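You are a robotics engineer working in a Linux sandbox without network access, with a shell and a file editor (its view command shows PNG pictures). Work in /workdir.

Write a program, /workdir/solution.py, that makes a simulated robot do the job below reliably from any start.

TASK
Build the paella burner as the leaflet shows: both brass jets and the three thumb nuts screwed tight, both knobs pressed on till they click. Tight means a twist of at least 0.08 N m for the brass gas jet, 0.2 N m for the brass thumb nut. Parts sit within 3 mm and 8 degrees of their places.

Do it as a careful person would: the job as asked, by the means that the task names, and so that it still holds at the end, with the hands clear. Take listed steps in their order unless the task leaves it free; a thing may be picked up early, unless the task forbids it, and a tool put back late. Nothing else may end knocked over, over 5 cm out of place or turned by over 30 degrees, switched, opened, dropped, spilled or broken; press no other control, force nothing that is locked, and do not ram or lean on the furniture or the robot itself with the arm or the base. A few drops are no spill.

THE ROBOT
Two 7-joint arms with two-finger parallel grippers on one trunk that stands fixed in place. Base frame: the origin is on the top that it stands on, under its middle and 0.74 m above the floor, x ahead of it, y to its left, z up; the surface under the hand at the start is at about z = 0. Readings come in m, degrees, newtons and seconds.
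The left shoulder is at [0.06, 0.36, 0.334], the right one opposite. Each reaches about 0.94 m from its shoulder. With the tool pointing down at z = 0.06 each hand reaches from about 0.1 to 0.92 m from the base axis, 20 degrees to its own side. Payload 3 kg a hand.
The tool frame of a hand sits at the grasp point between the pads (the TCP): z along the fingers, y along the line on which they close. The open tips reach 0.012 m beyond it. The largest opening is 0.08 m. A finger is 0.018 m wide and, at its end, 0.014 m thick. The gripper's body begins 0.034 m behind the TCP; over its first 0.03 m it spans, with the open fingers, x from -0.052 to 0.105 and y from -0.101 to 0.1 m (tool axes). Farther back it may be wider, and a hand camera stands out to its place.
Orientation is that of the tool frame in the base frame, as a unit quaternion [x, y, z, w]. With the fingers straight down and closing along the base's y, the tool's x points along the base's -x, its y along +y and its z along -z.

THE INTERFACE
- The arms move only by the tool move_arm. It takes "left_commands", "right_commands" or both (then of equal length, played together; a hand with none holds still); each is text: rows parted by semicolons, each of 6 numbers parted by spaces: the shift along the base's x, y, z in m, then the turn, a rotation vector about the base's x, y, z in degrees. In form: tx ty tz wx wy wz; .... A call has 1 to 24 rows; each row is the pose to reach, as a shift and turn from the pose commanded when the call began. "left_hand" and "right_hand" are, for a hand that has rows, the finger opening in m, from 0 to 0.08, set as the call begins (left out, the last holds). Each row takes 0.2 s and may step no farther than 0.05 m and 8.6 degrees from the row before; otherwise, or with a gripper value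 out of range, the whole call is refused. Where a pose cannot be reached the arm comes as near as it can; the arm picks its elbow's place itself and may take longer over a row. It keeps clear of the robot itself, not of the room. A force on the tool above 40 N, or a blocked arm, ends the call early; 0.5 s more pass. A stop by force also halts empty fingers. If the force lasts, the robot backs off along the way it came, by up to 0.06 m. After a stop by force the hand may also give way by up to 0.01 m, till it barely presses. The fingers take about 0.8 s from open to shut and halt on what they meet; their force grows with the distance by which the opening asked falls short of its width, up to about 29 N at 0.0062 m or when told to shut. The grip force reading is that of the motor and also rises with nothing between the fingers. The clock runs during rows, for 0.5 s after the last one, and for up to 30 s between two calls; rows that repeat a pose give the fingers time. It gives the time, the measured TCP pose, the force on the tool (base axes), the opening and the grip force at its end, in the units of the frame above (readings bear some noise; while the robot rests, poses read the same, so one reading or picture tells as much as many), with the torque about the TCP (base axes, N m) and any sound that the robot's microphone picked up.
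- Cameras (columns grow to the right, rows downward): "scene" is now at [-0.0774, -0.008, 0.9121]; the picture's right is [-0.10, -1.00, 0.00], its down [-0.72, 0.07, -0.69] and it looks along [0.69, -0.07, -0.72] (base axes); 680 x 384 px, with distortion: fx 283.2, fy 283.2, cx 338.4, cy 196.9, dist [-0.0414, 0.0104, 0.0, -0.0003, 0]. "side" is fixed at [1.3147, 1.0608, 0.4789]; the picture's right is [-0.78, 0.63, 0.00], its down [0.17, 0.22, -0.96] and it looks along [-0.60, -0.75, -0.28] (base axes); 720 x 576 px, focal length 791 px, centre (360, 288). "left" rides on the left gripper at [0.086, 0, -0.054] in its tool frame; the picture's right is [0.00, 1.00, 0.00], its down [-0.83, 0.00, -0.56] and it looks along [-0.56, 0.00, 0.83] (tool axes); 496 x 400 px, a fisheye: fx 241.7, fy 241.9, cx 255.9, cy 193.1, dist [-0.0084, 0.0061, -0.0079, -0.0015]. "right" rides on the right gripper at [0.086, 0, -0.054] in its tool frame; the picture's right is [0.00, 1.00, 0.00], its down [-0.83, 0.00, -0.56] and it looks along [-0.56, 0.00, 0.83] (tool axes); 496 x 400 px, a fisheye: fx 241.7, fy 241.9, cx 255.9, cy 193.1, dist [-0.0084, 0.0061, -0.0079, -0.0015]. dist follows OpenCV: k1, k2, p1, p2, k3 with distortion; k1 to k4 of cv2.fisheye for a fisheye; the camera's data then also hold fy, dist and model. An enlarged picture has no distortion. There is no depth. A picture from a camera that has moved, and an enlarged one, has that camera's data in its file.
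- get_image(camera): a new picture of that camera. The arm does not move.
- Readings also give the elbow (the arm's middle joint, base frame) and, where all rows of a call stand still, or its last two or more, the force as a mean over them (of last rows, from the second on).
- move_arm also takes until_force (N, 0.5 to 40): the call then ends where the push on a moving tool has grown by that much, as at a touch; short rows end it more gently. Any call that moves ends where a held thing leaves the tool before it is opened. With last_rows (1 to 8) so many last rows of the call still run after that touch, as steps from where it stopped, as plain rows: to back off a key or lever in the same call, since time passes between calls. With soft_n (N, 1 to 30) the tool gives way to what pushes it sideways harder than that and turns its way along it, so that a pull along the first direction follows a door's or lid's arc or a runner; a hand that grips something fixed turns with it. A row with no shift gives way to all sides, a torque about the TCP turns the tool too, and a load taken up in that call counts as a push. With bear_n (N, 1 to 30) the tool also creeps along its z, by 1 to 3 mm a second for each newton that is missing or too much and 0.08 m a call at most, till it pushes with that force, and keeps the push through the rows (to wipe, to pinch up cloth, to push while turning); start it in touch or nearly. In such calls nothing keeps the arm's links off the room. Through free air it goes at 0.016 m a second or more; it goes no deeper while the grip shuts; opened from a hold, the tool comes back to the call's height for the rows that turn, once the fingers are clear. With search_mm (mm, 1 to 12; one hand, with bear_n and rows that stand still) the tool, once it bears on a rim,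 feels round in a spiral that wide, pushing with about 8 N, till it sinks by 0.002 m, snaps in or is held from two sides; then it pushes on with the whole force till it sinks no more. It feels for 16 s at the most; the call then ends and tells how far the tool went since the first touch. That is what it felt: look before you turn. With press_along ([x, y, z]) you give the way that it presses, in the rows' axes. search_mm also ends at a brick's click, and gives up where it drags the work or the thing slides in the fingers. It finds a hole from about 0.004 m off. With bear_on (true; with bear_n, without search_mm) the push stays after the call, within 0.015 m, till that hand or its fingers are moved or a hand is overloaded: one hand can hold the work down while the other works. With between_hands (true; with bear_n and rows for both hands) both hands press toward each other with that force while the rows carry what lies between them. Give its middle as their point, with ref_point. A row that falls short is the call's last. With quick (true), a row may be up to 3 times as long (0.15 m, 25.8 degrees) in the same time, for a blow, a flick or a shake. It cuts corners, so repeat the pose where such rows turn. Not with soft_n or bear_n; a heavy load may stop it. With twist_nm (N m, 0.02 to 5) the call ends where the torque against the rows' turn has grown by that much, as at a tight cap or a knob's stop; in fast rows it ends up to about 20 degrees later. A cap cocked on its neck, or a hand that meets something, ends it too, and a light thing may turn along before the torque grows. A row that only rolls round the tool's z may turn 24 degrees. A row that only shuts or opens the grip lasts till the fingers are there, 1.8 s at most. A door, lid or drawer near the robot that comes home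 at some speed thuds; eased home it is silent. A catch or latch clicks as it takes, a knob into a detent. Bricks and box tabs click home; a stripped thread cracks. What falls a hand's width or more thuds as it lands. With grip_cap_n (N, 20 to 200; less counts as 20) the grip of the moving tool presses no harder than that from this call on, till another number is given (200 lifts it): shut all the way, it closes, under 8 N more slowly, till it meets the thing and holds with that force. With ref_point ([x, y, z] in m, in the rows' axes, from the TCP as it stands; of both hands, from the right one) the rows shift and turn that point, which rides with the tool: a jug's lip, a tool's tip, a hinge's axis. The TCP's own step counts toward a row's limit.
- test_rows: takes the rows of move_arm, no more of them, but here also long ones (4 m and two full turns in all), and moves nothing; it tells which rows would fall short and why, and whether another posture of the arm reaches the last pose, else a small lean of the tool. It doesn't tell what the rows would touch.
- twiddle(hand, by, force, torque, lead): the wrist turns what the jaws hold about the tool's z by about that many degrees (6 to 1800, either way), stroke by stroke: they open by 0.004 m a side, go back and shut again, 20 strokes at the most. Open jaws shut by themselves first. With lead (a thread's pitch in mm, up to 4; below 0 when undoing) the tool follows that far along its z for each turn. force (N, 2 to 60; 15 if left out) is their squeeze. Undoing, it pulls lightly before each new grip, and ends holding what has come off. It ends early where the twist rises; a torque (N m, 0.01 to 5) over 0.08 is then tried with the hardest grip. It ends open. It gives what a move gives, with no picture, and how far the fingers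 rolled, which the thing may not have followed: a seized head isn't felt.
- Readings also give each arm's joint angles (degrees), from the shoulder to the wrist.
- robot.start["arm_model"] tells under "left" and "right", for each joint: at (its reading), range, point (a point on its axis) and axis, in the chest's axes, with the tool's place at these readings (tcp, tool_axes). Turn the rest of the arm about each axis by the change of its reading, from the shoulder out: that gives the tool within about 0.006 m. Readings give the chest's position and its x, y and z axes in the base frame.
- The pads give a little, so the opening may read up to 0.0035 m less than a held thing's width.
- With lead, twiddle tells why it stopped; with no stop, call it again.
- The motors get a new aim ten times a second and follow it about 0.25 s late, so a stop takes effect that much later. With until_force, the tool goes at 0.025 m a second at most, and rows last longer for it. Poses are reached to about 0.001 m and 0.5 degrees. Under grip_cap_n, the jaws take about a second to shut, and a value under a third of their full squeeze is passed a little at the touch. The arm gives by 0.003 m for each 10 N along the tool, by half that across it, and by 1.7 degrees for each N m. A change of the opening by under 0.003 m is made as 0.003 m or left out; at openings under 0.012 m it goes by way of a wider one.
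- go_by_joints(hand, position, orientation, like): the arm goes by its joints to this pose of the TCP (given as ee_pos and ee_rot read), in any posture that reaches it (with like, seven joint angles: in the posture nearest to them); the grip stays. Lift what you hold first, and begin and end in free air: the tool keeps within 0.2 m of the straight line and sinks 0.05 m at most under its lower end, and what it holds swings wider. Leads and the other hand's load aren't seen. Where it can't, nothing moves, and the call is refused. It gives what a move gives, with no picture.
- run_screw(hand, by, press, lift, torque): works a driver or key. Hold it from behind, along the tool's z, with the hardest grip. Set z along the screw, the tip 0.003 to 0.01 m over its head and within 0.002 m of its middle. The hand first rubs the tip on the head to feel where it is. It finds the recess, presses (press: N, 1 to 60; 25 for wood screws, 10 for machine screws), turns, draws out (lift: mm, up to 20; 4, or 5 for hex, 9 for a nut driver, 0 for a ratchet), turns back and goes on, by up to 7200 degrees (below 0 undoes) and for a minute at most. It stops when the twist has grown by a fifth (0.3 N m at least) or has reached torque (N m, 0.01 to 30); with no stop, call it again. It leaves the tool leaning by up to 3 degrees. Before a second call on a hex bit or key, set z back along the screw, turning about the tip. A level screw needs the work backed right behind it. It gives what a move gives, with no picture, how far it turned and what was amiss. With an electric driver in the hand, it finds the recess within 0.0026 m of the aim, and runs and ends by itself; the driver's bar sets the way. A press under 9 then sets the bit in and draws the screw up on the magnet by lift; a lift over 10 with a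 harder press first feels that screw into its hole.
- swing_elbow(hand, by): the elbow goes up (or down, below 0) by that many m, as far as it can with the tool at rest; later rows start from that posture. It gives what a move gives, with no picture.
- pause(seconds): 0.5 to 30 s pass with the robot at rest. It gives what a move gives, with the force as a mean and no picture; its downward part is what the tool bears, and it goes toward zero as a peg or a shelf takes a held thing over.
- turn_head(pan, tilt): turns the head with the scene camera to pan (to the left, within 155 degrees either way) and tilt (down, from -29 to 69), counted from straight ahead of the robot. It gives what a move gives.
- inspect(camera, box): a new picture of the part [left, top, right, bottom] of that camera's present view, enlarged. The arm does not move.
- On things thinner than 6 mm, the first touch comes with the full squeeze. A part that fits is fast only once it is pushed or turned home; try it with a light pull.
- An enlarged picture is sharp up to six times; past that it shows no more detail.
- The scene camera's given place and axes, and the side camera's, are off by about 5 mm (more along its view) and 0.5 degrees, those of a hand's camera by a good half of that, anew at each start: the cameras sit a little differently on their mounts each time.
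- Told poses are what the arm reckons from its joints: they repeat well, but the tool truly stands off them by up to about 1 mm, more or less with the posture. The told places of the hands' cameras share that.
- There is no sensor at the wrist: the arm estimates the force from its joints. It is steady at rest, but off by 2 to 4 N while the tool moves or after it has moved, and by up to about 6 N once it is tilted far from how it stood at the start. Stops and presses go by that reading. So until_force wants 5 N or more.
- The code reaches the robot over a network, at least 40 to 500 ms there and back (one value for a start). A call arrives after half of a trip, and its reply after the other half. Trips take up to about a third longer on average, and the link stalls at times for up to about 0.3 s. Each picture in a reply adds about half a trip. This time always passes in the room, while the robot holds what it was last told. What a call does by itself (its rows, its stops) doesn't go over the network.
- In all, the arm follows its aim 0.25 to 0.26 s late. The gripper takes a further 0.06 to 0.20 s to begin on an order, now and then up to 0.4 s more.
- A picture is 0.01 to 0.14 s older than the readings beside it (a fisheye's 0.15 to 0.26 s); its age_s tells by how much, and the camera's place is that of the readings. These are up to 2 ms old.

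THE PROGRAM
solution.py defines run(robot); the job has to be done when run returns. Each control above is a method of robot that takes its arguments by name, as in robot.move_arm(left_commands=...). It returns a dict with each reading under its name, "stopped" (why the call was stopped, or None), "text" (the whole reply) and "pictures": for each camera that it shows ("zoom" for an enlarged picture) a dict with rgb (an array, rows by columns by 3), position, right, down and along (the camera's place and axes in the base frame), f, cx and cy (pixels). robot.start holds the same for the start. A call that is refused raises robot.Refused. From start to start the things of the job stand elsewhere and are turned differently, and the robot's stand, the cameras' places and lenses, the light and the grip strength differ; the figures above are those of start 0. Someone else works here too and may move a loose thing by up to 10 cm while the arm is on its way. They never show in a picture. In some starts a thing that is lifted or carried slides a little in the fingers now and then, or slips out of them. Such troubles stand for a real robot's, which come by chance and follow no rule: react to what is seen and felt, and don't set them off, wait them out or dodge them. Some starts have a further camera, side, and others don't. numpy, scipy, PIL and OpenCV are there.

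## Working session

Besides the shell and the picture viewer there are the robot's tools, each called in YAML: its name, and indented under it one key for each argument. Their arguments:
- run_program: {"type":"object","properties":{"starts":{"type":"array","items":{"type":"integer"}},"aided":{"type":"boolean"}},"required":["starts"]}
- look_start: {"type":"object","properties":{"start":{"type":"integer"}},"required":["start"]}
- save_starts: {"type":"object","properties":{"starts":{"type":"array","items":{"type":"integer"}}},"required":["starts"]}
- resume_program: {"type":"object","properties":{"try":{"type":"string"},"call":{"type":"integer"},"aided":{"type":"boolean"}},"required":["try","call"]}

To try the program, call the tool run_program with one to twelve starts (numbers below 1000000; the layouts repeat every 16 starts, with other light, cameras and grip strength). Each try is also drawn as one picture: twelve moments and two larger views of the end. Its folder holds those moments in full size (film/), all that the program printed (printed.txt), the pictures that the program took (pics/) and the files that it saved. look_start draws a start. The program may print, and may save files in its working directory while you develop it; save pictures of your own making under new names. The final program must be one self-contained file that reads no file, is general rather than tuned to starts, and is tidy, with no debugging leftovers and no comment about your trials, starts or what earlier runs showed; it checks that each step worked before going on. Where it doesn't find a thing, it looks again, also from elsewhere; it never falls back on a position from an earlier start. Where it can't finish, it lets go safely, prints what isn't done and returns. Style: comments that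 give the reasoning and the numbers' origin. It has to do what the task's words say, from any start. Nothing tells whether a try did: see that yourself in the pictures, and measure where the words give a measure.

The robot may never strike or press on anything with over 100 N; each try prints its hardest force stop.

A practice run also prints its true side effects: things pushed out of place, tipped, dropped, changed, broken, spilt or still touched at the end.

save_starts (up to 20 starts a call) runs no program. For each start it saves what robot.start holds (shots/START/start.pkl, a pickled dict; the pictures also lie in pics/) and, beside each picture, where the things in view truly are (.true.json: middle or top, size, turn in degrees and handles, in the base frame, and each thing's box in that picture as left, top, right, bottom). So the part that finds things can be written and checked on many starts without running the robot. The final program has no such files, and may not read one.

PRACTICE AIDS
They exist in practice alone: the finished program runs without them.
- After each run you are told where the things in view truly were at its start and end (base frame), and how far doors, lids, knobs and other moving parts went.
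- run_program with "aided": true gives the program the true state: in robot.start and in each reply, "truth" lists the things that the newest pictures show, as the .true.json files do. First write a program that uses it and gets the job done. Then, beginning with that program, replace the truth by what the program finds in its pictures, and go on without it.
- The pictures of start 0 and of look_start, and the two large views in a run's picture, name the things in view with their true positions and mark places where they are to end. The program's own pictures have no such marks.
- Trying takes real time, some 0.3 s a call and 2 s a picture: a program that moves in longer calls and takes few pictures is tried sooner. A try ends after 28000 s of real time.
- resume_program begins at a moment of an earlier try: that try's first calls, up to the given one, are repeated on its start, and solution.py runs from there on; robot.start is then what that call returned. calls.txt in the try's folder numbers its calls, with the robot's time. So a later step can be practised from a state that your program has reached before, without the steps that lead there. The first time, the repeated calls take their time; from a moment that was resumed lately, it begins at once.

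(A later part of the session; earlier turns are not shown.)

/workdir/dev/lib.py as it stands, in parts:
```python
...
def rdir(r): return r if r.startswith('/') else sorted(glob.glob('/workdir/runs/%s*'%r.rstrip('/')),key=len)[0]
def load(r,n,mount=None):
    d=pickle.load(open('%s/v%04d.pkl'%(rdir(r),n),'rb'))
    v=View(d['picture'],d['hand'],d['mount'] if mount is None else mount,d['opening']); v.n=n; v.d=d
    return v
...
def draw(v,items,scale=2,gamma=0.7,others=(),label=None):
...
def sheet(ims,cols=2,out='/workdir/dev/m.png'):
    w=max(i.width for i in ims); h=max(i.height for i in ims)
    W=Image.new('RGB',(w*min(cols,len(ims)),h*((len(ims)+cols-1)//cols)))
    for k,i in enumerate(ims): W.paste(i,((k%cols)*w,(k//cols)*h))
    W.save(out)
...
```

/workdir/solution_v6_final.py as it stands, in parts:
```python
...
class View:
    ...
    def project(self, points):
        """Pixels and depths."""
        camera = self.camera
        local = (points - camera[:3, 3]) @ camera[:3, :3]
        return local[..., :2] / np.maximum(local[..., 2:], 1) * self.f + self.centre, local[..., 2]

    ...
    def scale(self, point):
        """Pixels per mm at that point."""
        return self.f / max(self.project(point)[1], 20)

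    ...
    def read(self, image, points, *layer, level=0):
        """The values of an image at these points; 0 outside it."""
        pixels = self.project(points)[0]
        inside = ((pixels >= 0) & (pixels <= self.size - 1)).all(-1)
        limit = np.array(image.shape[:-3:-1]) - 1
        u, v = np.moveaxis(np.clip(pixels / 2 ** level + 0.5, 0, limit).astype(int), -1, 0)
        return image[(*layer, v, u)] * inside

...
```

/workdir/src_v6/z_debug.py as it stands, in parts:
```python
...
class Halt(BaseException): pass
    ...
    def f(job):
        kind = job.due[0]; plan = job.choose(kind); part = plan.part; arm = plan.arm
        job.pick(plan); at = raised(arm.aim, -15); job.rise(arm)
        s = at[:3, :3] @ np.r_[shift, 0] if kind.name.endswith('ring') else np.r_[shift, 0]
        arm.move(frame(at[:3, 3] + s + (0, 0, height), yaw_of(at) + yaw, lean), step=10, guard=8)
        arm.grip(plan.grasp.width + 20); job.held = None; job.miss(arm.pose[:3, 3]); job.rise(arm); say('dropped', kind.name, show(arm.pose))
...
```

run_program:
  starts: [1,2,3,4,5,6,7,8,9,10]
  aided: true

```text
start 1: the program ran to its end; ended at 1598 s after 762 calls; force stops 0; side effects: none; picture: runs/045_start1/film.png
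truly, at the start (base frame, m): paella burner base middle [0.525, -0.075, 0.045], turned 90.0 degrees; air collar middle [0.657, -0.36, 0.022], turned 90.0 degrees; small burner ring middle [0.506, -0.386, 0.019], turned -30.0 degrees; air collar middle [0.657, -0.295, 0.022], turned 90.0 degrees; large burner ring middle [0.506, -0.384, 0.019], turned 30.0 degrees; iron pan rest middle [0.599, 0.178, 0.022], turned 90.0 degrees; wind guard middle [0.541, 0.199, 0.039], turned 90.0 degrees; iron pan rest middle [0.599, 0.3, 0.022], turned 90.0 degrees; wind guard middle [0.486, 0.199, 0.039], turned 90.0 degrees; iron pan rest middle [0.659, 0.178, 0.022], turned 90.0 degrees; wind guard middle [0.431, 0.199, 0.039], turned 90.0 degrees; brass gas jet middle [0.657, -0.475, 0.014], turned 90.0 degrees; red gas knob middle [0.659, 0.267, 0.015], turned 90.0 degrees; brass gas jet middle [0.657, -0.42, 0.014], turned 90.0 degrees; red gas knob middle [0.659, 0.329, 0.015], turned 90.0 degrees; brass thumb nut middle [0.545, 0.329, 0.012], turned 90.0 degrees
truly, at the end (base frame, m): paella burner base middle [0.525, -0.075, 0.045], turned 90.0 degrees; air collar middle [0.574, -0.031, 0.028], turned -104.0 degrees; small burner ring middle [0.501, -0.076, 0.05], turned -30.0 degrees; air collar middle [0.533, -0.095, 0.028], turned 89.0 degrees; large burner ring middle [0.5, -0.073, 0.05], turned 30.0 degrees; iron pan rest middle [0.405, -0.076, 0.083], turned 180.0 degrees; wind guard middle [0.541, 0.199, 0.039], turned 90.0 degrees; iron pan rest middle [0.545, 0.005, 0.083], turned 60.0 degrees; wind guard middle [0.486, 0.199, 0.039], turned 90.0 degrees; iron pan rest middle [0.544, -0.156, 0.083], turned -60.0 degrees; wind guard middle [0.431, 0.199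, 0.039], turned 90.0 degrees; brass gas jet middle [0.533, -0.095, 0.027], turned 80.0 degrees; red gas knob middle [0.659, 0.267, 0.015], turned 90.0 degrees; brass gas jet middle [0.574, -0.031, 0.027], turned -121.0 degrees; red gas knob middle [0.659, 0.329, 0.015], turned 90.0 degrees; brass thumb nut middle [0.559, -0.181, 0.085], turned 178.0 degrees
[244] Trying again: the right hand was stopped: stopped in row 5 (right hand): the held thing left the tool; the com
[322] ! let go small ring [ 0.1 -2.2 18.   1.3  1.9 -1.8]
[326] Trying again: (sabotage).
[393] Trying again: the left hand was stopped: stopped in row 3 (left hand): the held thing left the tool; the comma
[474] ! let go thumb nut [ 0.8 -2.3 18.  -0.6  0.9 -0.5]
[478] Trying again: (sabotage).
[486] Trying again: the thumb nut is not seen in its place.
[493] Trying again: the thumb nut is not seen in its place.
[659] Trying again: no hand could take a thumb nut as it lay.
[692] Trying again: no hand could take a thumb nut as it lay.
[698] Trying again: no hand could take a thumb nut as it lay.
[704] Trying again: no hand could take a thumb nut as it lay.
[748] Trying again: no hand could take a thumb nut as it lay.
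[760] Trying again: no hand could take a thumb nut as it lay.
[762] real time 2436 cpu 225 views 160 t 1598

start 2: the program ran to its end; ended at 971 s after 458 calls; force stops 0; side effects: pb rest1 is still touched; picture: runs/045_start2/film.png
truly, at the start (base frame, m): paella burner base middle [0.561, 0.027, 0.045], turned 90.0 degrees; air collar middle [0.657, -0.26, 0.022], turned 90.0 degrees; small burner ring middle [0.506, -0.286, 0.019], turned -30.0 degrees; air collar middle [0.657, -0.195, 0.022], turned 90.0 degrees; large burner ring middle [0.506, -0.284, 0.019], turned 30.0 degrees; iron pan rest middle [0.597, 0.276, 0.022], turned 90.0 degrees; wind guard middle [0.539, 0.297, 0.039], turned 90.0 degrees; iron pan rest middle [0.597, 0.398, 0.022], turned 90.0 degrees; wind guard middle [0.484, 0.297, 0.039], turned 90.0 degrees; iron pan rest middle [0.657, 0.276, 0.022], turned 90.0 degrees; wind guard middle [0.429, 0.297, 0.039], turned 90.0 degrees; brass gas jet middle [0.657, -0.375, 0.014], turned 90.0 degrees; red gas knob middle [0.657, 0.365, 0.015], turned 90.0 degrees; brass gas jet middle [0.657, -0.32, 0.014], turned 90.0 degrees; red gas knob middle [0.657, 0.427, 0.015], turned 90.0 degrees; brass thumb nut middle [0.543, 0.427, 0.012], turned 90.0 degrees
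truly, at the end (base frame, m): paella burner base middle [0.56, 0.026, 0.045], turned 90.0 degrees; air collar middle [0.609, 0.071, 0.028], turned 179.0 degrees; small burner ring middle [0.536, 0.025, 0.05], turned -29.0 degrees; air collar middle [0.568, 0.006, 0.028], turned 90.0 degrees; large burner ring middle [0.537, 0.028, 0.05], turned 30.0 degrees; iron pan rest middle [0.597, 0.276, 0.022], turned 90.0 degrees; wind guard middle [0.539, 0.297, 0.039], turned 90.0 degrees; iron pan rest middle [0.641, 0.505, 0.397], turned 135.0 degrees; wind guard middle [0.484, 0.297, 0.039], turned 90.0 degrees; iron pan rest middle [0.576, -0.039, 0.083], turned -78.0 degrees; wind guard middle [0.429, 0.297, 0.039], turned 90.0 degrees; brass gas jet middle [0.568, 0.006, 0.027], turned 80.0 degrees; red gas knob middle [0.657, 0.365, 0.015], turned 90.0 degrees; brass gas jet middle [0.61, 0.071, 0.027], turned 161.0 degrees; red gas knob middle [0.657, 0.427, 0.015], turned 90.0 degrees; brass thumb nut middle [0.543, 0.427, 0.012], turned 90.0 degrees
[299] ! let go small ring [-1.9 -2.9 18.   0.  -0.6  0.3]
[303] Trying again: (sabotage).
[350] ! let go pan rest [-2.1  1.4 29.  -1.8  1.4 -0.9]
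[354] Trying again: (sabotage).
[364] Trying again: the pan rest is not seen in its place.
[373] Trying again: the pan rest is not seen in its place.
[426] Trying again: the left hand was stopped: stopped in row 3 (left hand): the force on the tool changed by as muc
[441] Trying again: the left hand was stopped: stopped in row 3 (left hand): the force on the tool changed by as muc
[453] Trying again: the left hand was stopped: stopped in row 3 (left hand): the force on the tool changed by as muc
[458] real time 1537 cpu 186 views 90 t 970

start 3: the program ran to its end; ended at 1531 s after 893 calls; force stops 0; side effects: none; picture: runs/045_start3/film.png
truly, at the start (base frame, m): paella burner base middle [0.548, -0.074, 0.045], turned 90.0 degrees; air collar middle [0.657, -0.36, 0.022], turned 90.0 degrees; small burner ring middle [0.506, -0.386, 0.019], turned -30.0 degrees; air collar middle [0.657, -0.295, 0.022], turned 90.0 degrees; large burner ring middle [0.506, -0.384, 0.019], turned 30.0 degrees; iron pan rest middle [0.597, 0.176, 0.022], turned 90.0 degrees; wind guard middle [0.539, 0.197, 0.039], turned 90.0 degrees; iron pan rest middle [0.597, 0.298, 0.022], turned 90.0 degrees; wind guard middle [0.484, 0.197, 0.039], turned 90.0 degrees; iron pan rest middle [0.657, 0.176, 0.022], turned 90.0 degrees; wind guard middle [0.429, 0.197, 0.039], turned 90.0 degrees; brass gas jet middle [0.657, -0.475, 0.014], turned 90.0 degrees; red gas knob middle [0.657, 0.265, 0.015], turned 90.0 degrees; brass gas jet middle [0.657, -0.42, 0.014], turned 90.0 degrees; red gas knob middle [0.657, 0.327, 0.015], turned 90.0 degrees; brass thumb nut middle [0.543, 0.327, 0.012], turned 90.0 degrees
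truly, at the end (base frame, m): paella burner base middle [0.547, -0.074, 0.045], turned 90.0 degrees; air collar middle [0.556, -0.094, 0.028], turned 177.0 degrees; small burner ring middle [0.524, -0.075, 0.05], turned -30.0 degrees; air collar middle [0.597, -0.03, 0.028], turned 180.0 degrees; large burner ring middle [0.523, -0.072, 0.05], turned 30.0 degrees; iron pan rest middle [0.427, -0.075, 0.083], turned 180.0 degrees; wind guard middle [0.642, -0.074, 0.045], turned -90.0 degrees; iron pan rest middle [0.567, 0.006, 0.083], turned 60.0 degrees; wind guard middle [0.46, -0.179, 0.045], turned 150.0 degrees; iron pan rest middle [0.567, -0.154, 0.083], turned -59.0 degrees; wind guard middle [0.46, 0.031, 0.045], turned 30.0 degrees; brass gas jet middle [0.555, -0.094, 0.027], turned 80.0 degrees; red gas knob middle [0.694, -0.108, 0.047], turned 103.0 degrees; brass gas jet middle [0.596, -0.03, 0.027], turned -121.0 degrees; red gas knob middle [0.657, 0.327, 0.015], turned 90.0 degrees; brass thumb nut middle [0.581, 0.032, 0.085], turned 145.0 degrees
[339] ! let go large ring [-2.2  1.9 18.  -0.8  0.6 -1.7]
[343] Trying again: (sabotage).
[351] Trying again: the large ring is not seen in its place.
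[358] Trying again: the large ring is not seen in its place.
[397] ! let go pan rest [ 1.8  2.8 29.   0.9  1.5 -0.1]
[401] Trying again: (sabotage).
[412] Trying again: the pan rest is not seen in its place.
[422] Trying again: the pan rest is not seen in its place.
[599] Trying again: the left hand was stopped: stopped in row 4 (left hand): the held thing left the tool; the comma
[837] ! let go knob [ 3.4  6.  18.   1.1  0.4 -1.2]
[841] Trying again: (sabotage).
[851] Trying again: the knob is not seen in its place.
[860] Trying again: the knob is not seen in its place.
[893] real time 2510 cpu 129 views 163 t 1531

start 4: the program ran to its end; ended at 1742 s after 885 calls; force stops 0; side effects: pb knob1 is still touched; picture: runs/045_start4/film.png
truly, at the start (base frame, m): paella burner base middle [0.535, -0.07, 0.045], turned 90.0 degrees; air collar middle [0.657, -0.36, 0.022], turned 90.0 degrees; small burner ring middle [0.506, -0.386, 0.019], turned -30.0 degrees; air collar middle [0.657, -0.295, 0.022], turned 90.0 degrees; large burner ring middle [0.506, -0.384, 0.019], turned 30.0 degrees; iron pan rest middle [0.573, 0.182, 0.022], turned 91.0 degrees; wind guard middle [0.514, 0.202, 0.039], turned 91.0 degrees; iron pan rest middle [0.571, 0.304, 0.022], turned 91.0 degrees; wind guard middle [0.459, 0.201, 0.039], turned 91.0 degrees; iron pan rest middle [0.633, 0.182, 0.022], turned 91.0 degrees; wind guard middle [0.404, 0.201, 0.039], turned 91.0 degrees; brass gas jet middle [0.657, -0.475, 0.014], turned 90.0 degrees; red gas knob middle [0.632, 0.271, 0.015], turned 91.0 degrees; brass gas jet middle [0.657, -0.42, 0.014], turned 90.0 degrees; red gas knob middle [0.631, 0.333, 0.015], turned 91.0 degrees; brass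 thumb nut middle [0.517, 0.332, 0.012], turned 91.0 degrees
truly, at the end (base frame, m): paella burner base middle [0.533, -0.07, 0.045], turned 90.0 degrees; air collar middle [0.541, -0.09, 0.028], turned 175.0 degrees; small burner ring middle [0.509, -0.071, 0.05], turned -30.0 degrees; air collar middle [0.583, -0.026, 0.028], turned 180.0 degrees; large burner ring middle [0.509, -0.069, 0.05], turned 30.0 degrees; iron pan rest middle [0.413, -0.069, 0.083], turned 180.0 degrees; wind guard middle [0.628, -0.071, 0.045], turned -90.0 degrees; iron pan rest middle [0.553, 0.01, 0.083], turned 60.0 degrees; wind guard middle [0.445, -0.174, 0.045], turned 150.0 degrees; iron pan rest middle [0.552, -0.151, 0.083], turned -60.0 degrees; wind guard middle [0.446, 0.035, 0.045], turned 30.0 degrees; brass gas jet middle [0.541, -0.09, 0.027], turned 81.0 degrees; red gas knob middle [0.674, -0.096, 0.053], turned 91.0 degrees; brass gas jet middle [0.583, -0.026, 0.027], turned -125.0 degrees; red gas knob middle [0.62, 0.43, 0.392], turned 64.0 degrees; brass thumb nut middle [0.568, 0.035, 0.085], turned 119.0 degrees
[252] Trying again: the air collar is no longer where it was seen.
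[274] ! let go air collar [ 5.  -2.  33.   0.1  0.9 -0.2]
[278] Trying again: (sabotage).
[325] ! let go small ring [ 4.1  4.  18.   0.8 -0.2  0.2]
[329] Trying again: (sabotage).
[338] Trying again: the small ring is not seen in its place.
[346] Trying again: the small ring is not seen in its place.
[795] ! let go knob [-4.3 -0.4 18.   1.7  0.9  1.3]
[799] Trying again: (sabotage).
[809] Trying again: the knob is not seen in its place.
[818] Trying again: the knob is not seen in its place.
[867] Trying again: the left hand was stopped: stopped in row 13 (left hand): the force on the tool changed by as mu
[874] Trying again: the left hand was stopped: stopped in row 12 (left hand): the force on the tool changed by as mu
[881] Trying again: the left hand was stopped: stopped in row 12 (left hand): the force on the tool changed by as mu
[885] real time 2743 cpu 122 views 161 t 1742

start 5: the program ran to its end; ended at 913 s after 453 calls; force stops 0; side effects: pb rest0 is still touched; picture: runs/045_start5/film.png
truly, at the start (base frame, m): paella burner base middle [0.542, -0.075, 0.045], turned 93.0 degrees; air collar middle [0.657, -0.36, 0.022], turned 90.0 degrees; small burner ring middle [0.506, -0.386, 0.019], turned -30.0 degrees; air collar middle [0.657, -0.295, 0.022], turned 90.0 degrees; large burner ring middle [0.506, -0.384, 0.019], turned 30.0 degrees; iron pan rest middle [0.59, 0.189, 0.022], turned 91.0 degrees; wind guard middle [0.532, 0.209, 0.039], turned 91.0 degrees; iron pan rest middle [0.588, 0.311, 0.022], turned 91.0 degrees; wind guard middle [0.477, 0.208, 0.039], turned 91.0 degrees; iron pan rest middle [0.65, 0.19, 0.022], turned 91.0 degrees; wind guard middle [0.422, 0.207, 0.039], turned 91.0 degrees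; brass gas jet middle [0.657, -0.475, 0.014], turned 90.0 degrees; red gas knob middle [0.648, 0.279, 0.015], turned 91.0 degrees; brass gas jet middle [0.657, -0.42, 0.014], turned 90.0 degrees; red gas knob middle [0.647, 0.341, 0.015], turned 91.0 degrees; brass thumb nut middle [0.533, 0.339, 0.012], turned 91.0 degrees
truly, at the end (base frame, m): paella burner base middle [0.542, -0.075, 0.045], turned 93.0 degrees; air collar middle [0.551, -0.095, 0.028], turned -179.0 degrees; small burner ring middle [0.517, -0.078, 0.05], turned -27.0 degrees; air collar middle [0.589, -0.029, 0.028], turned -180.0 degrees; large burner ring middle [0.518, -0.075, 0.05], turned 33.0 degrees; iron pan rest middle [0.64, -0.556, 0.403], turned -135.0 degrees; wind guard middle [0.532, 0.209, 0.039], turned 91.0 degrees; iron pan rest middle [0.564, -0.148, 0.086], turned -66.0 degrees; wind guard middle [0.477, 0.208, 0.039], turned 91.0 degrees; iron pan rest middle [0.622, 0.201, 0.022], turned 91.0 degrees; wind guard middle [0.422, 0.207, 0.039], turned 91.0 degrees; brass gas jet middle [0.55, -0.095, 0.027], turned 80.0 degrees; red gas knob middle [0.648, 0.279, 0.015], turned 91.0 degrees; brass gas jet middle [0.589, -0.029, 0.027], turned -120.0 degrees; red gas knob middle [0.647, 0.341, 0.015], turned 91.0 degrees; brass thumb nut middle [0.533, 0.339, 0.012], turned 91.0 degrees
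[291] ! let go small ring [ 3.1 -0.4 18.   1.6 -0.3 -1. ]
[295] Trying again: (sabotage).
[331] Trying again: the pan rest is no longer where it was seen.
[351] ! let go pan rest [-0.5  2.2 29.   0.8  1.7 -1.7]
[355] Trying again: (sabotage).
[366] Trying again: the pan rest is not seen in its place.
[376] Trying again: the pan rest is not seen in its place.
[439] Trying again: the right hand was stopped: stopped in row 3 (right hand): the force on the tool changed by as m
[449] Trying again: the right hand was stopped: stopped in row 3 (right hand): the force on the tool changed by as m
[453] real time 1478 cpu 181 views 89 t 912

start 6: the program ran to its end; ended at 945 s after 472 calls; force stops 0; side effects: pb rest1 is still touched; picture: runs/045_start6/film.png
truly, at the start (base frame, m): paella burner base middle [0.54, -0.076, 0.045], turned 92.0 degrees; air collar middle [0.657, -0.36, 0.022], turned 90.0 degrees; small burner ring middle [0.506, -0.386, 0.019], turned -30.0 degrees; air collar middle [0.657, -0.295, 0.022], turned 90.0 degrees; large burner ring middle [0.506, -0.384, 0.019], turned 30.0 degrees; iron pan rest middle [0.606, 0.194, 0.022], turned 94.0 degrees; wind guard middle [0.547, 0.211, 0.039], turned 94.0 degrees; iron pan rest middle [0.598, 0.316, 0.022], turned 94.0 degrees; wind guard middle [0.492, 0.208, 0.039], turned 94.0 degrees; iron pan rest middle [0.666, 0.198, 0.022], turned 94.0 degrees; wind guard middle [0.437, 0.204, 0.039], turned 94.0 degrees; brass gas jet middle [0.657, -0.475, 0.014], turned 90.0 degrees; red gas knob middle [0.66, 0.287, 0.015], turned 94.0 degrees; brass gas jet middle [0.657, -0.42, 0.014], turned 90.0 degrees; red gas knob middle [0.656, 0.349, 0.015], turned 94.0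 degrees; brass thumb nut middle [0.542, 0.341, 0.012], turned 94.0 degrees
truly, at the end (base frame, m): paella burner base middle [0.539, -0.077, 0.045], turned 92.0 degrees; air collar middle [0.548, -0.097, 0.028], turned 179.0 degrees; small burner ring middle [0.515, -0.079, 0.05], turned -28.0 degrees; air collar middle [0.587, -0.031, 0.028], turned -179.0 degrees; large burner ring middle [0.515, -0.077, 0.05], turned 32.0 degrees; iron pan rest middle [0.606, 0.194, 0.022], turned 94.0 degrees; wind guard middle [0.547, 0.211, 0.039], turned 94.0 degrees; iron pan rest middle [0.641, 0.401, 0.403], turned 134.0 degrees; wind guard middle [0.492, 0.208, 0.039], turned 94.0 degrees; iron pan rest middle [0.561, -0.152, 0.085], turned -58.0 degrees; wind guard middle [0.437, 0.204, 0.039], turned 94.0 degrees; brass gas jet middle [0.547, -0.097, 0.027], turned 80.0 degrees; red gas knob middle [0.66, 0.287, 0.015], turned 94.0 degrees; brass gas jet middle [0.586, -0.031, 0.027], turned -125.0 degrees; red gas knob middle [0.656, 0.349, 0.015], turned 94.0 degrees; brass thumb nut middle [0.542, 0.341, 0.012], turned 94.0 degrees
[291] ! let go small ring [ 1.5 -4.4 18.  -0.1  1.3 -0.9]
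[295] Trying again: (sabotage).
[303] Trying again: the small ring is not seen in its place.
[310] Trying again: the small ring is not seen in its place.
[368] ! let go pan rest [ 1.5 -1.6 29.  -1.   1.8 -1.4]
[372] Trying again: (sabotage).
[383] Trying again: the pan rest is not seen in its place.
[393] Trying again: the pan rest is not seen in its place.
[441] Trying again: the left hand was stopped: stopped in row 6 (left hand): the force on the tool changed by as muc
[453] Trying again: the left hand was stopped: stopped in row 4 (left hand): the force on the tool changed by as muc
[467] Trying again: the pan rest stopped 27.2 mm above its seat, 6.2 mm aside.
[472] real time 1527 cpu 144 views 96 t 945

start 7: the program ran to its end; ended at 1002 s after 551 calls; force stops 0; side effects: none; picture: runs/045_start7/film.png
truly, at the start (base frame, m): paella burner base middle [0.518, 0.035, 0.045], turned 90.0 degrees; air collar middle [0.657, -0.26, 0.022], turned 90.0 degrees; small burner ring middle [0.506, -0.286, 0.019], turned -30.0 degrees; air collar middle [0.657, -0.195, 0.022], turned 90.0 degrees; large burner ring middle [0.506, -0.284, 0.019], turned 30.0 degrees; iron pan rest middle [0.601, 0.3, 0.022], turned 96.0 degrees; wind guard middle [0.541, 0.315, 0.039], turned 96.0 degrees; iron pan rest middle [0.589, 0.421, 0.022], turned 96.0 degrees; wind guard middle [0.486, 0.31, 0.039], turned 96.0 degrees; iron pan rest middle [0.66, 0.306, 0.022], turned 96.0 degrees; wind guard middle [0.431, 0.304, 0.039], turned 96.0 degrees; brass gas jet middle [0.657, -0.375, 0.014], turned 90.0 degrees; red gas knob middle [0.652, 0.394, 0.015], turned 96.0 degrees; brass gas jet middle [0.657, -0.32, 0.014], turned 90.0 degrees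; red gas knob middle [0.646, 0.456, 0.015], turned 96.0 degrees; brass thumb nut middle [0.532, 0.445, 0.012], turned 96.0 degrees
truly, at the end (base frame, m): paella burner base middle [0.518, 0.035, 0.045], turned 90.0 degrees; air collar middle [0.567, 0.078, 0.028], turned -179.0 degrees; small burner ring middle [0.494, 0.033, 0.05], turned -30.0 degrees; air collar middle [0.525, 0.015, 0.028], turned 93.0 degrees; large burner ring middle [0.494, 0.037, 0.05], turned 30.0 degrees; iron pan rest middle [0.398, 0.035, 0.083], turned 180.0 degrees; wind guard middle [0.541, 0.315, 0.039], turned 96.0 degrees; iron pan rest middle [0.538, 0.115, 0.083], turned 60.0 degrees; wind guard middle [0.486, 0.31, 0.039], turned 96.0 degrees; iron pan rest middle [0.537, -0.046, 0.083], turned -60.0 degrees; wind guard middle [0.431, 0.304, 0.039], turned 96.0 degrees; brass gas jet middle [0.525, 0.015, 0.027], turned 93.0 degrees; red gas knob middle [0.652, 0.394, 0.015], turned 96.0 degrees; brass gas jet middle [0.567, 0.078, 0.027], turned 160.0 degrees; red gas knob middle [0.646, 0.456, 0.015], turned 96.0 degrees; brass thumb nut middle [0.576, 0.397, 0.012], turned 101.0 degrees
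[255] ! let go air collar [-0.8 -4.6 33.  -1.9 -1.1 -1.2]
[259] Trying again: (sabotage).
[326] ! let go large ring [-1.7  2.5 18.  -0.9 -0.2  0.4]
[330] Trying again: (sabotage).
[439] ! let go thumb nut [ 0.3 -2.4 18.  -1.   0.9  1.3]
[443] Trying again: (sabotage).
[449] Trying again: the thumb nut is not seen in its place.
[454] Trying again: the thumb nut is not seen in its place.
[467] Trying again: the thumb nut is no longer where it was seen.
[551] real time 1595 cpu 87 views 99 t 1001

start 8: the program ran to its end; ended at 1778 s after 852 calls; force stops 0; side effects: pb guard1 is still touched; picture: runs/045_start8/film.png
truly, at the start (base frame, m): paella burner base middle [0.559, -0.084, 0.045], turned 91.0 degrees; air collar middle [0.657, -0.36, 0.022], turned 90.0 degrees; small burner ring middle [0.506, -0.386, 0.019], turned -30.0 degrees; air collar middle [0.657, -0.295, 0.022], turned 90.0 degrees; large burner ring middle [0.506, -0.384, 0.019], turned 30.0 degrees; iron pan rest middle [0.581, 0.176, 0.022], turned 89.0 degrees; wind guard middle [0.523, 0.198, 0.039], turned 89.0 degrees; iron pan rest middle [0.583, 0.298, 0.022], turned 89.0 degrees; wind guard middle [0.468, 0.199, 0.039], turned 89.0 degrees; iron pan rest middle [0.641, 0.176, 0.022], turned 89.0 degrees; wind guard middle [0.413, 0.2, 0.039], turned 89.0 degrees; brass gas jet middle [0.657, -0.475, 0.014], turned 90.0 degrees; red gas knob middle [0.642, 0.265, 0.015], turned 89.0 degrees; brass gas jet middle [0.657, -0.42, 0.014], turned 90.0 degrees; red gas knob middle [0.643, 0.327, 0.015], turned 89.0 degrees; brass thumb nut middle [0.529, 0.328, 0.012], turned 89.0 degrees
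truly, at the end (base frame, m): paella burner base middle [0.559, -0.084, 0.045], turned 91.0 degrees; air collar middle [0.567, -0.104, 0.028], turned -180.0 degrees; small burner ring middle [0.535, -0.086, 0.05], turned -29.0 degrees; air collar middle [0.607, -0.039, 0.028], turned -180.0 degrees; large burner ring middle [0.535, -0.083, 0.05], turned 31.0 degrees; iron pan rest middle [0.439, -0.086, 0.083], turned -179.0 degrees; wind guard middle [0.656, -0.079, 0.041], turned -89.0 degrees; iron pan rest middle [0.578, -0.003, 0.083], turned 61.0 degrees; wind guard middle [0.603, 0.413, 0.37], turned -40.0 degrees; iron pan rest middle [0.579, -0.165, 0.083], turned -59.0 degrees; wind guard middle [0.413, 0.2, 0.039], turned 89.0 degrees; brass gas jet middle [0.567, -0.104, 0.027], turned 81.0 degrees; red gas knob middle [0.642, 0.265, 0.015], turned 89.0 degrees; brass gas jet middle [0.607, -0.04, 0.027], turned -121.0 degrees; red gas knob middle [0.643, 0.327, 0.015], turned 89.0 degrees; brass thumb nut middle [0.591, 0.022, 0.085], turned 131.0 degrees
[312] ! let go large ring [ 0.7 -5.1 18.   1.1 -1.2  1.3]
[316] Trying again: (sabotage).
[324] Trying again: the large ring is not seen in its place.
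[331] Trying again: the large ring is not seen in its place.
[406] ! let go pan rest [ 1.9  2.  29.  -1.1  0.7  0.9]
[410] Trying again: (sabotage).
[421] Trying again: the pan rest is not seen in its place.
[431] Trying again: the pan rest is not seen in its place.
[763] ! let go wind guard [-4.7  4.2 26.  -0.4 -1.2  0.2]
[767] Trying again: (sabotage).
[777] Trying again: the wind guard is not seen in its place.
[785] Trying again: the wind guard is not seen in its place.
[834] Trying again: the left hand was stopped: stopped in row 17 (left hand): the force on the tool changed by as mu
[841] Trying again: the left hand was stopped: stopped in row 16 (left hand): the force on the tool changed by as mu
[848] Trying again: the left hand was stopped: stopped in row 17 (left hand): the force on the tool changed by as mu
[852] real time 2939 cpu 381 views 163 t 1777

start 9: the program ran to its end; ended at 766 s after 384 calls; force stops 0; side effects: none; picture: runs/045_start9/film.png
truly, at the start (base frame, m): paella burner base middle [0.54, -0.076, 0.045], turned 91.0 degrees; air collar middle [0.657, -0.36, 0.022], turned 90.0 degrees; small burner ring middle [0.506, -0.386, 0.019], turned -30.0 degrees; air collar middle [0.657, -0.295, 0.022], turned 90.0 degrees; large burner ring middle [0.506, -0.384, 0.019], turned 30.0 degrees; iron pan rest middle [0.599, 0.205, 0.022], turned 96.0 degrees; wind guard middle [0.539, 0.22, 0.039], turned 96.0 degrees; iron pan rest middle [0.587, 0.327, 0.022], turned 96.0 degrees; wind guard middle [0.484, 0.215, 0.039], turned 96.0 degrees; iron pan rest middle [0.659, 0.211, 0.022], turned 96.0 degrees; wind guard middle [0.429, 0.21, 0.039], turned 96.0 degrees; brass gas jet middle [0.657, -0.475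, 0.014], turned 90.0 degrees; red gas knob middle [0.65, 0.3, 0.015], turned 96.0 degrees; brass gas jet middle [0.657, -0.42, 0.014], turned 90.0 degrees; red gas knob middle [0.644, 0.362, 0.015], turned 96.0 degrees; brass thumb nut middle [0.53, 0.35, 0.012], turned 96.0 degrees
truly, at the end (base frame, m): paella burner base middle [0.54, -0.076, 0.045], turned 91.0 degrees; air collar middle [0.657, -0.36, 0.022], turned 90.0 degrees; small burner ring middle [0.506, -0.386, 0.019], turned -30.0 degrees; air collar middle [0.657, -0.295, 0.022], turned 90.0 degrees; large burner ring middle [0.506, -0.383, 0.019], turned 30.0 degrees; iron pan rest middle [0.599, 0.205, 0.022], turned 96.0 degrees; wind guard middle [0.539, 0.22, 0.039], turned 96.0 degrees; iron pan rest middle [0.587, 0.327, 0.022], turned 96.0 degrees; wind guard middle [0.484, 0.215, 0.039], turned 96.0 degrees; iron pan rest middle [0.659, 0.211, 0.022], turned 96.0 degrees; wind guard middle [0.429, 0.21, 0.039], turned 96.0 degrees; brass gas jet middle [0.509, -0.071, 0.017], turned 62.0 degrees; red gas knob middle [0.65, 0.3, 0.015], turned 96.0 degrees; brass gas jet middle [0.548, -0.096, 0.027], turned 109.0 degrees; red gas knob middle [0.644, 0.362, 0.015], turned 96.0 degrees; brass thumb nut middle [0.53, 0.35, 0.012], turned 96.0 degrees
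[45] ! let go jet [-6.3  2.2 15.  -1.5 -1.2 -0.9]
[49] Trying again: (sabotage).
[57] Trying again: the jet is not seen in its place.
[64] Trying again: the jet is not seen in its place.
[333] Trying again: no jet was found.
[381] Trying again: no jet was found.
[384] real time 1161 cpu 190 views 119 t 766

start 10: the program ran to its end; ended at 930 s after 450 calls; force stops 0; side effects: none; picture: runs/045_start10/film.png
truly, at the start (base frame, m): paella burner base middle [0.543, -0.078, 0.045], turned 89.0 degrees; air collar middle [0.657, -0.36, 0.022], turned 90.0 degrees; small burner ring middle [0.506, -0.386, 0.019], turned -30.0 degrees; air collar middle [0.657, -0.295, 0.022], turned 90.0 degrees; large burner ring middle [0.506, -0.383, 0.019], turned 30.0 degrees; iron pan rest middle [0.6, 0.182, 0.022], turned 92.0 degrees; wind guard middle [0.541, 0.201, 0.039], turned 92.0 degrees; iron pan rest middle [0.597, 0.304, 0.022], turned 92.0 degrees; wind guard middle [0.486, 0.2, 0.039], turned 92.0 degrees; iron pan rest middle [0.66, 0.183, 0.022], turned 92.0 degrees; wind guard middle [0.431, 0.198, 0.039], turned 92.0 degrees; brass gas jet middle [0.657, -0.475, 0.014], turned 90.0 degrees; red gas knob middle [0.657, 0.272, 0.015], turned 92.0 degrees; brass gas jet middle [0.657, -0.42, 0.014], turned 90.0 degrees; red gas knob middle [0.656, 0.334, 0.015], turned 92.0 degrees; brass thumb nut middle [0.542, 0.331, 0.012], turned 92.0 degrees
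truly, at the end (base frame, m): paella burner base middle [0.543, -0.078, 0.045], turned 89.0 degrees; air collar middle [0.657, -0.36, 0.022], turned 90.0 degrees; small burner ring middle [0.506, -0.386, 0.019], turned -30.0 degrees; air collar middle [0.657, -0.295, 0.022], turned 90.0 degrees; large burner ring middle [0.506, -0.383, 0.019], turned 30.0 degrees; iron pan rest middle [0.6, 0.182, 0.022], turned 92.0 degrees; wind guard middle [0.541, 0.201, 0.039], turned 92.0 degrees; iron pan rest middle [0.597, 0.304, 0.022], turned 92.0 degrees; wind guard middle [0.486, 0.2, 0.039], turned 92.0 degrees; iron pan rest middle [0.66, 0.183, 0.022], turned 92.0 degrees; wind guard middle [0.431, 0.198, 0.039], turned 92.0 degrees; brass gas jet middle [0.587, -0.126, 0.017], turned 51.0 degrees; red gas knob middle [0.657, 0.272, 0.015], turned 92.0 degrees; brass gas jet middle [0.55, -0.098, 0.027], turned 109.0 degrees; red gas knob middle [0.656, 0.334, 0.015], turned 92.0 degrees; brass thumb nut middle [0.542, 0.331, 0.012], turned 92.0 degrees
[48] ! let go jet [ 2.  -3.1 15.   1.5 -0.5  0.2]
[52] Trying again: (sabotage).
[60] Trying again: the jet is not seen in its place.
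[67] Trying again: the jet is not seen in its place.
[261] Trying again: no jet was found.
[367] Trying again: the jet is no longer where it was seen.
[449] Trying again: no jet was found.
[450] Not done: 1 x jet, 2 x air collar, 1 x small ring, 1 x large ring, 3 x pan rest, 3 x thumb nut, 3 x wind guard
[450] real time 1370 cpu 227 views 142 t 930
```

```bash
cd /workdir; for s in 1 2 4 5 6 8 9 10; do echo "== $s"; awk '/^! let go/{n++; buf=""} {L[NR]=$0} /is not seen in its place/{last=NR} END{for(i=last-2;i<=last+6;i++) print substr(L[i],1,190)}' runs/045_start$s/log.txt | grep -v "parked\|find_base\|measure_base"; done
```

```text
== 1
[493 984s]   fit#651 (1 of 4) secure thumb nut [492, 493] (558.87 -180.08 76.50) yaw 19.81 lean (-1.18 1.68) q 0.2
Trying again: the thumb nut is not seen in its place.
[493 984s] == checkpoint RECOVER
[496 993s] == checkpoint fetch thumb nut
[500 1002s]   detect thumb nut [498, 500] 5s []
[504 1015s]   detect thumb nut [502, 504] 4s ['(520.50 -225.68 14.17) yaw -151.07 lean (-41.50 75.13) q 0.64 FALLEN']
== 2
[373 691s]   fit#280 (0 of 4) secure pan rest [372, 373] (593.52 -79.71 65.96) yaw 114.96 lean (0.97 -0.46) q 0.41
Trying again: the pan rest is not seen in its place.
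[373 691s] == checkpoint RECOVER
[377 701s] == checkpoint fetch pan rest
[382 714s]   detect pan rest [380, 382] 39s []
[386 752s]   detect pan rest [384, 386] 43s []
== 4
[818 1582s]   fit#589 (2 of 4) secure knob [817, 818] (679.23 -104.11 40.04) yaw -9.95 lean (2.79 -1.81) q 0.31
Trying again: the knob is not seen in its place.
[818 1582s] == checkpoint RECOVER
[822 1594s] == checkpoint fetch knob
[827 1604s]   detect knob [824, 827] 5s []
[832 1619s]   detect knob [830, 832] 4s []
== 5
[376 693s]   fit#506 (3 of 4) secure pan rest [375, 376] (580.28 -180.00 89.79) yaw 119.87 lean (-4.03 -1.52) q 0.46
Trying again: the pan rest is not seen in its place.
[376 693s] == checkpoint RECOVER
[380 706s] == checkpoint fetch pan rest
[382 708s]   fit#509 measure_loose/survey/fetch/advance pan rest [382] (581.38 -178.49 87.52) yaw 123.37 lean (-3.21 -0.76) q 0.35
[382 708s]   detect pan rest [382] 3s []
== 6
[393 707s]   fit#310 (3 of 4) secure pan rest [392, 393] (577.04 -181.29 84.14) yaw 117.60 lean (-7.82 -6.13) q 0.57
Trying again: the pan rest is not seen in its place.
[393 707s] == checkpoint RECOVER
[397 720s] == checkpoint fetch pan rest
[399 722s]   fit#313 measure_loose/survey/fetch/advance pan rest [399] (575.42 -183.89 85.43) yaw 113.45 lean (-11.06 -5.38) q 0.32
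[399 722s]   detect pan rest [399] 3s []
== 8
[785 1502s]   fit#619 (0 of 4) secure wind guard [784, 785] (666.71 -82.65 11.23) yaw 2.12 lean (-0.88 -0.60) q 0.11
Trying again: the wind guard is not seen in its place.
[785 1502s] == checkpoint RECOVER
[788 1512s] == checkpoint fetch wind guard
[793 1521s]   detect wind guard [790, 793] 98s []
[798 1561s]   detect wind guard [795, 798] 88s []
== 9
[64 142s]   fit#184 (3 of 4) secure jet [63, 64] (547.82 -97.47 24.78) yaw -9.21 lean (1.93 0.38) q 0.22
Trying again: the jet is not seen in its place.
[64 142s] == checkpoint RECOVER
[67 146s] == checkpoint fetch jet
[71 154s]   detect jet [69, 71] 4s []
[75 165s]   detect jet [73, 75] 4s []
[77 170s]   detect jet [77] 0s []
== 10
[67 149s]   fit#174 (1 of 4) secure jet [66, 67] (549.92 -98.96 18.52) yaw -10.68 lean (1.42 -0.03) q 0.28
Trying again: the jet is not seen in its place.
[67 149s] == checkpoint RECOVER
[70 154s] == checkpoint fetch jet
[75 162s]   detect jet [72, 75] 4s []
[80 175s]   detect jet [77, 80] 4s []
[82 181s]   detect jet [82] 0s []
```

```bash
cd /workdir; cat > dev/x18.py <<'E'
exec(open('/workdir/dev/lib.py').read())
ims=[]
for s,ns,c in [(2,(380,382),(576,-39,83)),(5,(386,388),(564,-148,86)),(6,(403,405),(561,-152,85)),(4,(824,827),(674,-96,53)),(8,(790,793),(656,-79,41)),(9,(69,71),(509,-71,17)),(10,(72,75),(587,-126,17)),(1,(502,504),(520,-225,14))]:
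    r='045_start%d'%s
    for n in ns:
        have=sorted(int(f[-8:-4]) for f in glob.glob(rdir(r)+'/v*.pkl')); n=min(have,key=lambda h:abs(h-n))
        v=load(r+'/',n); p=v.project(np.array(c,float))[0]; h=(90 if s==8 else 55)*v.scale(np.array(c,float))
        im=draw(v,[],1,label=' ').crop((int(p[0]-h),int(p[1]-h),int(p[0]+h),int(p[1]+h))).resize((340,340),Image.BICUBIC); ImageDraw.Draw(im).text((3,3),'%s v%d'%(r,n),fill=(255,255,0)); ims.append(im)
sheet(ims,4)
E
python3 dev/x18.py; grep -n "detect\|checkpoint" runs/045_start5/log.txt | sed -n '/\[380/,$p' | head -8 | cut -c1-120;  grep -n "detect\|checkpoint" runs/045_start6/log.txt | sed -n '/\[397/,$p' | head -8| cut -c1-120
```

```text
169:[380 706s] == checkpoint fetch pan rest
171:[382 708s]   detect pan rest [382] 3s []
172:[386 720s]   detect pan rest [384, 386] 41s []
173:[388 752s]   detect pan rest [388] 4s []
174:[390 758s]   detect pan rest [390] 4s []
175:[392 765s]   detect pan rest [392] 3s []
176:[394 771s]   detect pan rest [394] 3s []
178:[397 779s]   detect pan rest [397] 5s []
183:[397 720s] == checkpoint fetch pan rest
185:[399 722s]   detect pan rest [399] 3s []
186:[403 734s]   detect pan rest [401, 403] 40s []
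187:[405 766s]   detect pan rest [405] 4s []
188:[407 773s]   detect pan rest [407] 4s []
189:[409 780s]   detect pan rest [409] 3s []
190:[411 785s]   detect pan rest [411] 2s []
192:[414 794s]   detect pan rest [414] 5s []
```

View /workdir/dev/m.png

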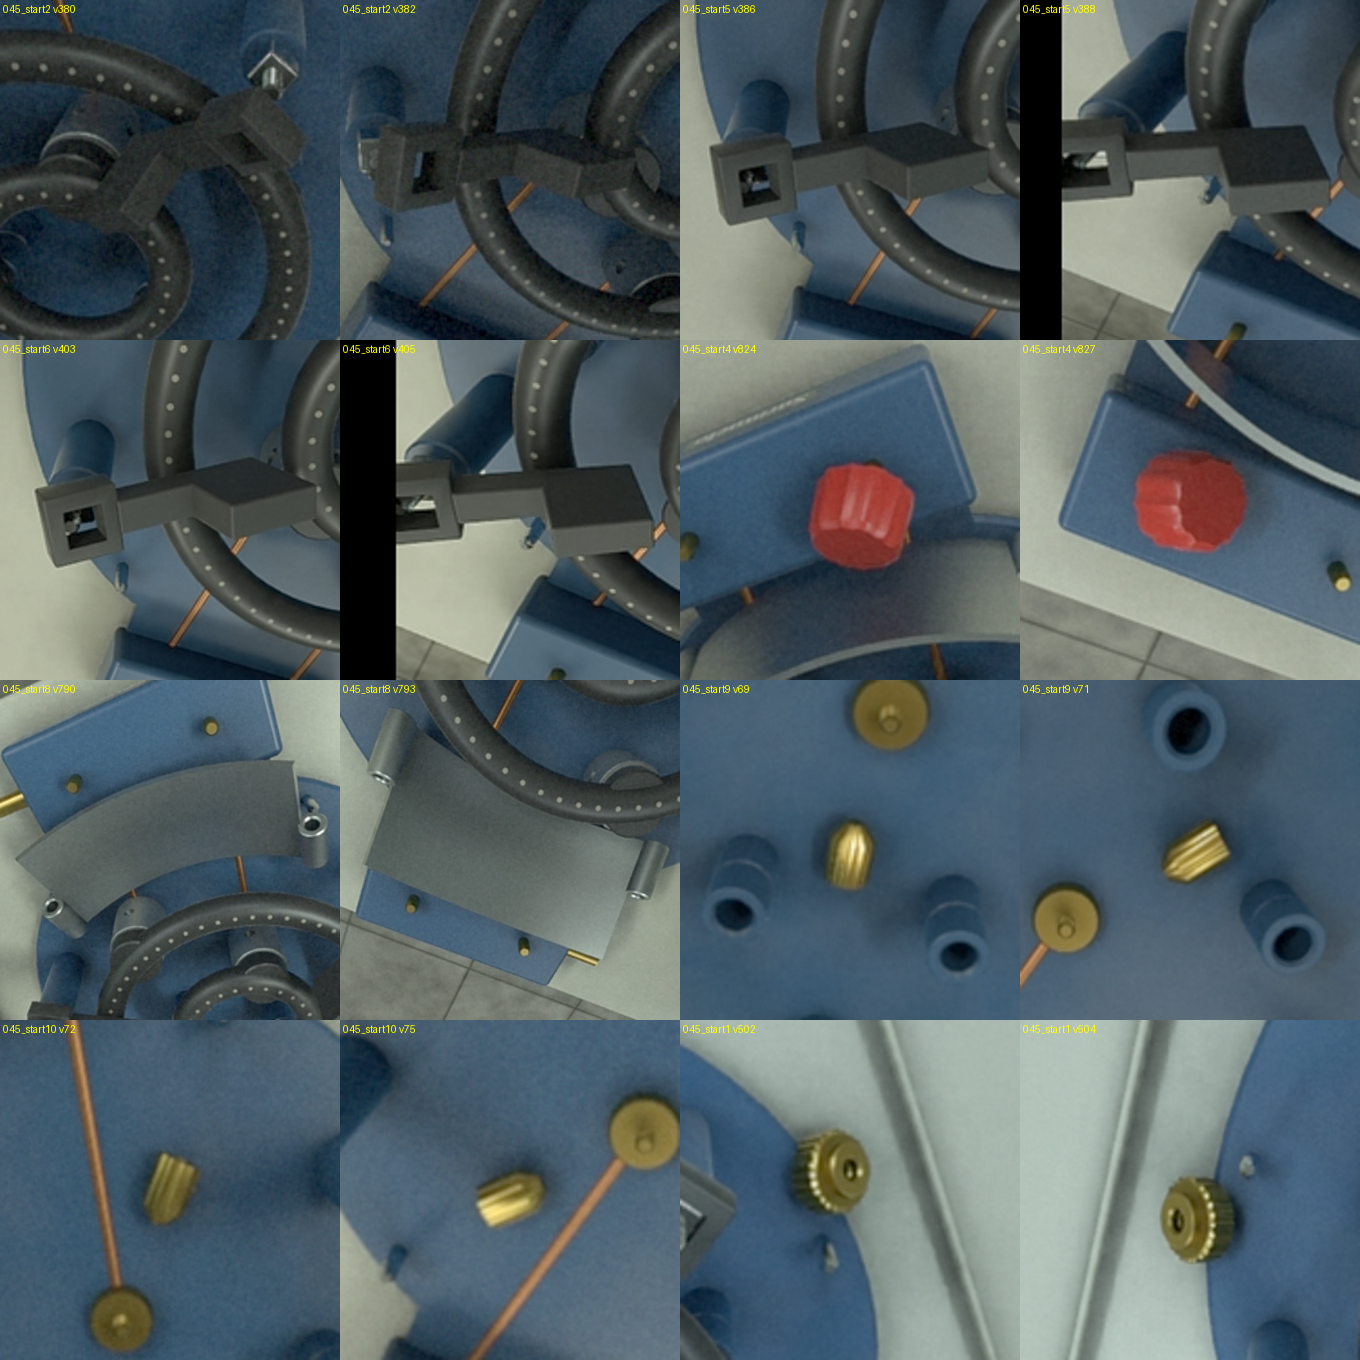

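```bash
cd /workdir/src; wc -l *.py; cat mk.sh; diff -r ../src_v6 . | head -60
```

```text
  363 a_shapes.py
  253 b_vision.py
  189 c_arm.py
  885 d_job.py
  146 z_debug.py
 1836 total
#!/bin/bash
# mk.sh 'extra python'  -> development build;  mk.sh final -> the program alone
cd /workdir/src
if [ "$1" = final ]; then cat a_shapes.py b_vision.py c_arm.py d_job.py > ../solution.py
else { cat a_shapes.py b_vision.py c_arm.py d_job.py z_debug.py; echo "$1"; } > ../solution.py; fi
python3 -m py_compile ../solution.py && wc -l ../solution.py
diff -r ../src_v6/d_job.py ./d_job.py
284c284,287
<         for k, stance in enumerate(kind.stances if thorough else kind.stances[:1]):
---
>         stances = [raised(stance, TRAY) for stance in kind.stances]
>         # One that was dropped over the base may be perched there, a little higher than its seat.
>         stances.append(raised(kind.stances[0], kind.seats[0][2, 3] + kind.entry / 2))
>         for stance in stances if thorough else stances[:1]:
286c289
<             turned = [frame((0, 0, TRAY), yaw_of(self.base) + yaw) @ stance
---
>             turned = [frame(yaw=yaw_of(self.base) + yaw) @ stance
Only in .: sab4.txt
```

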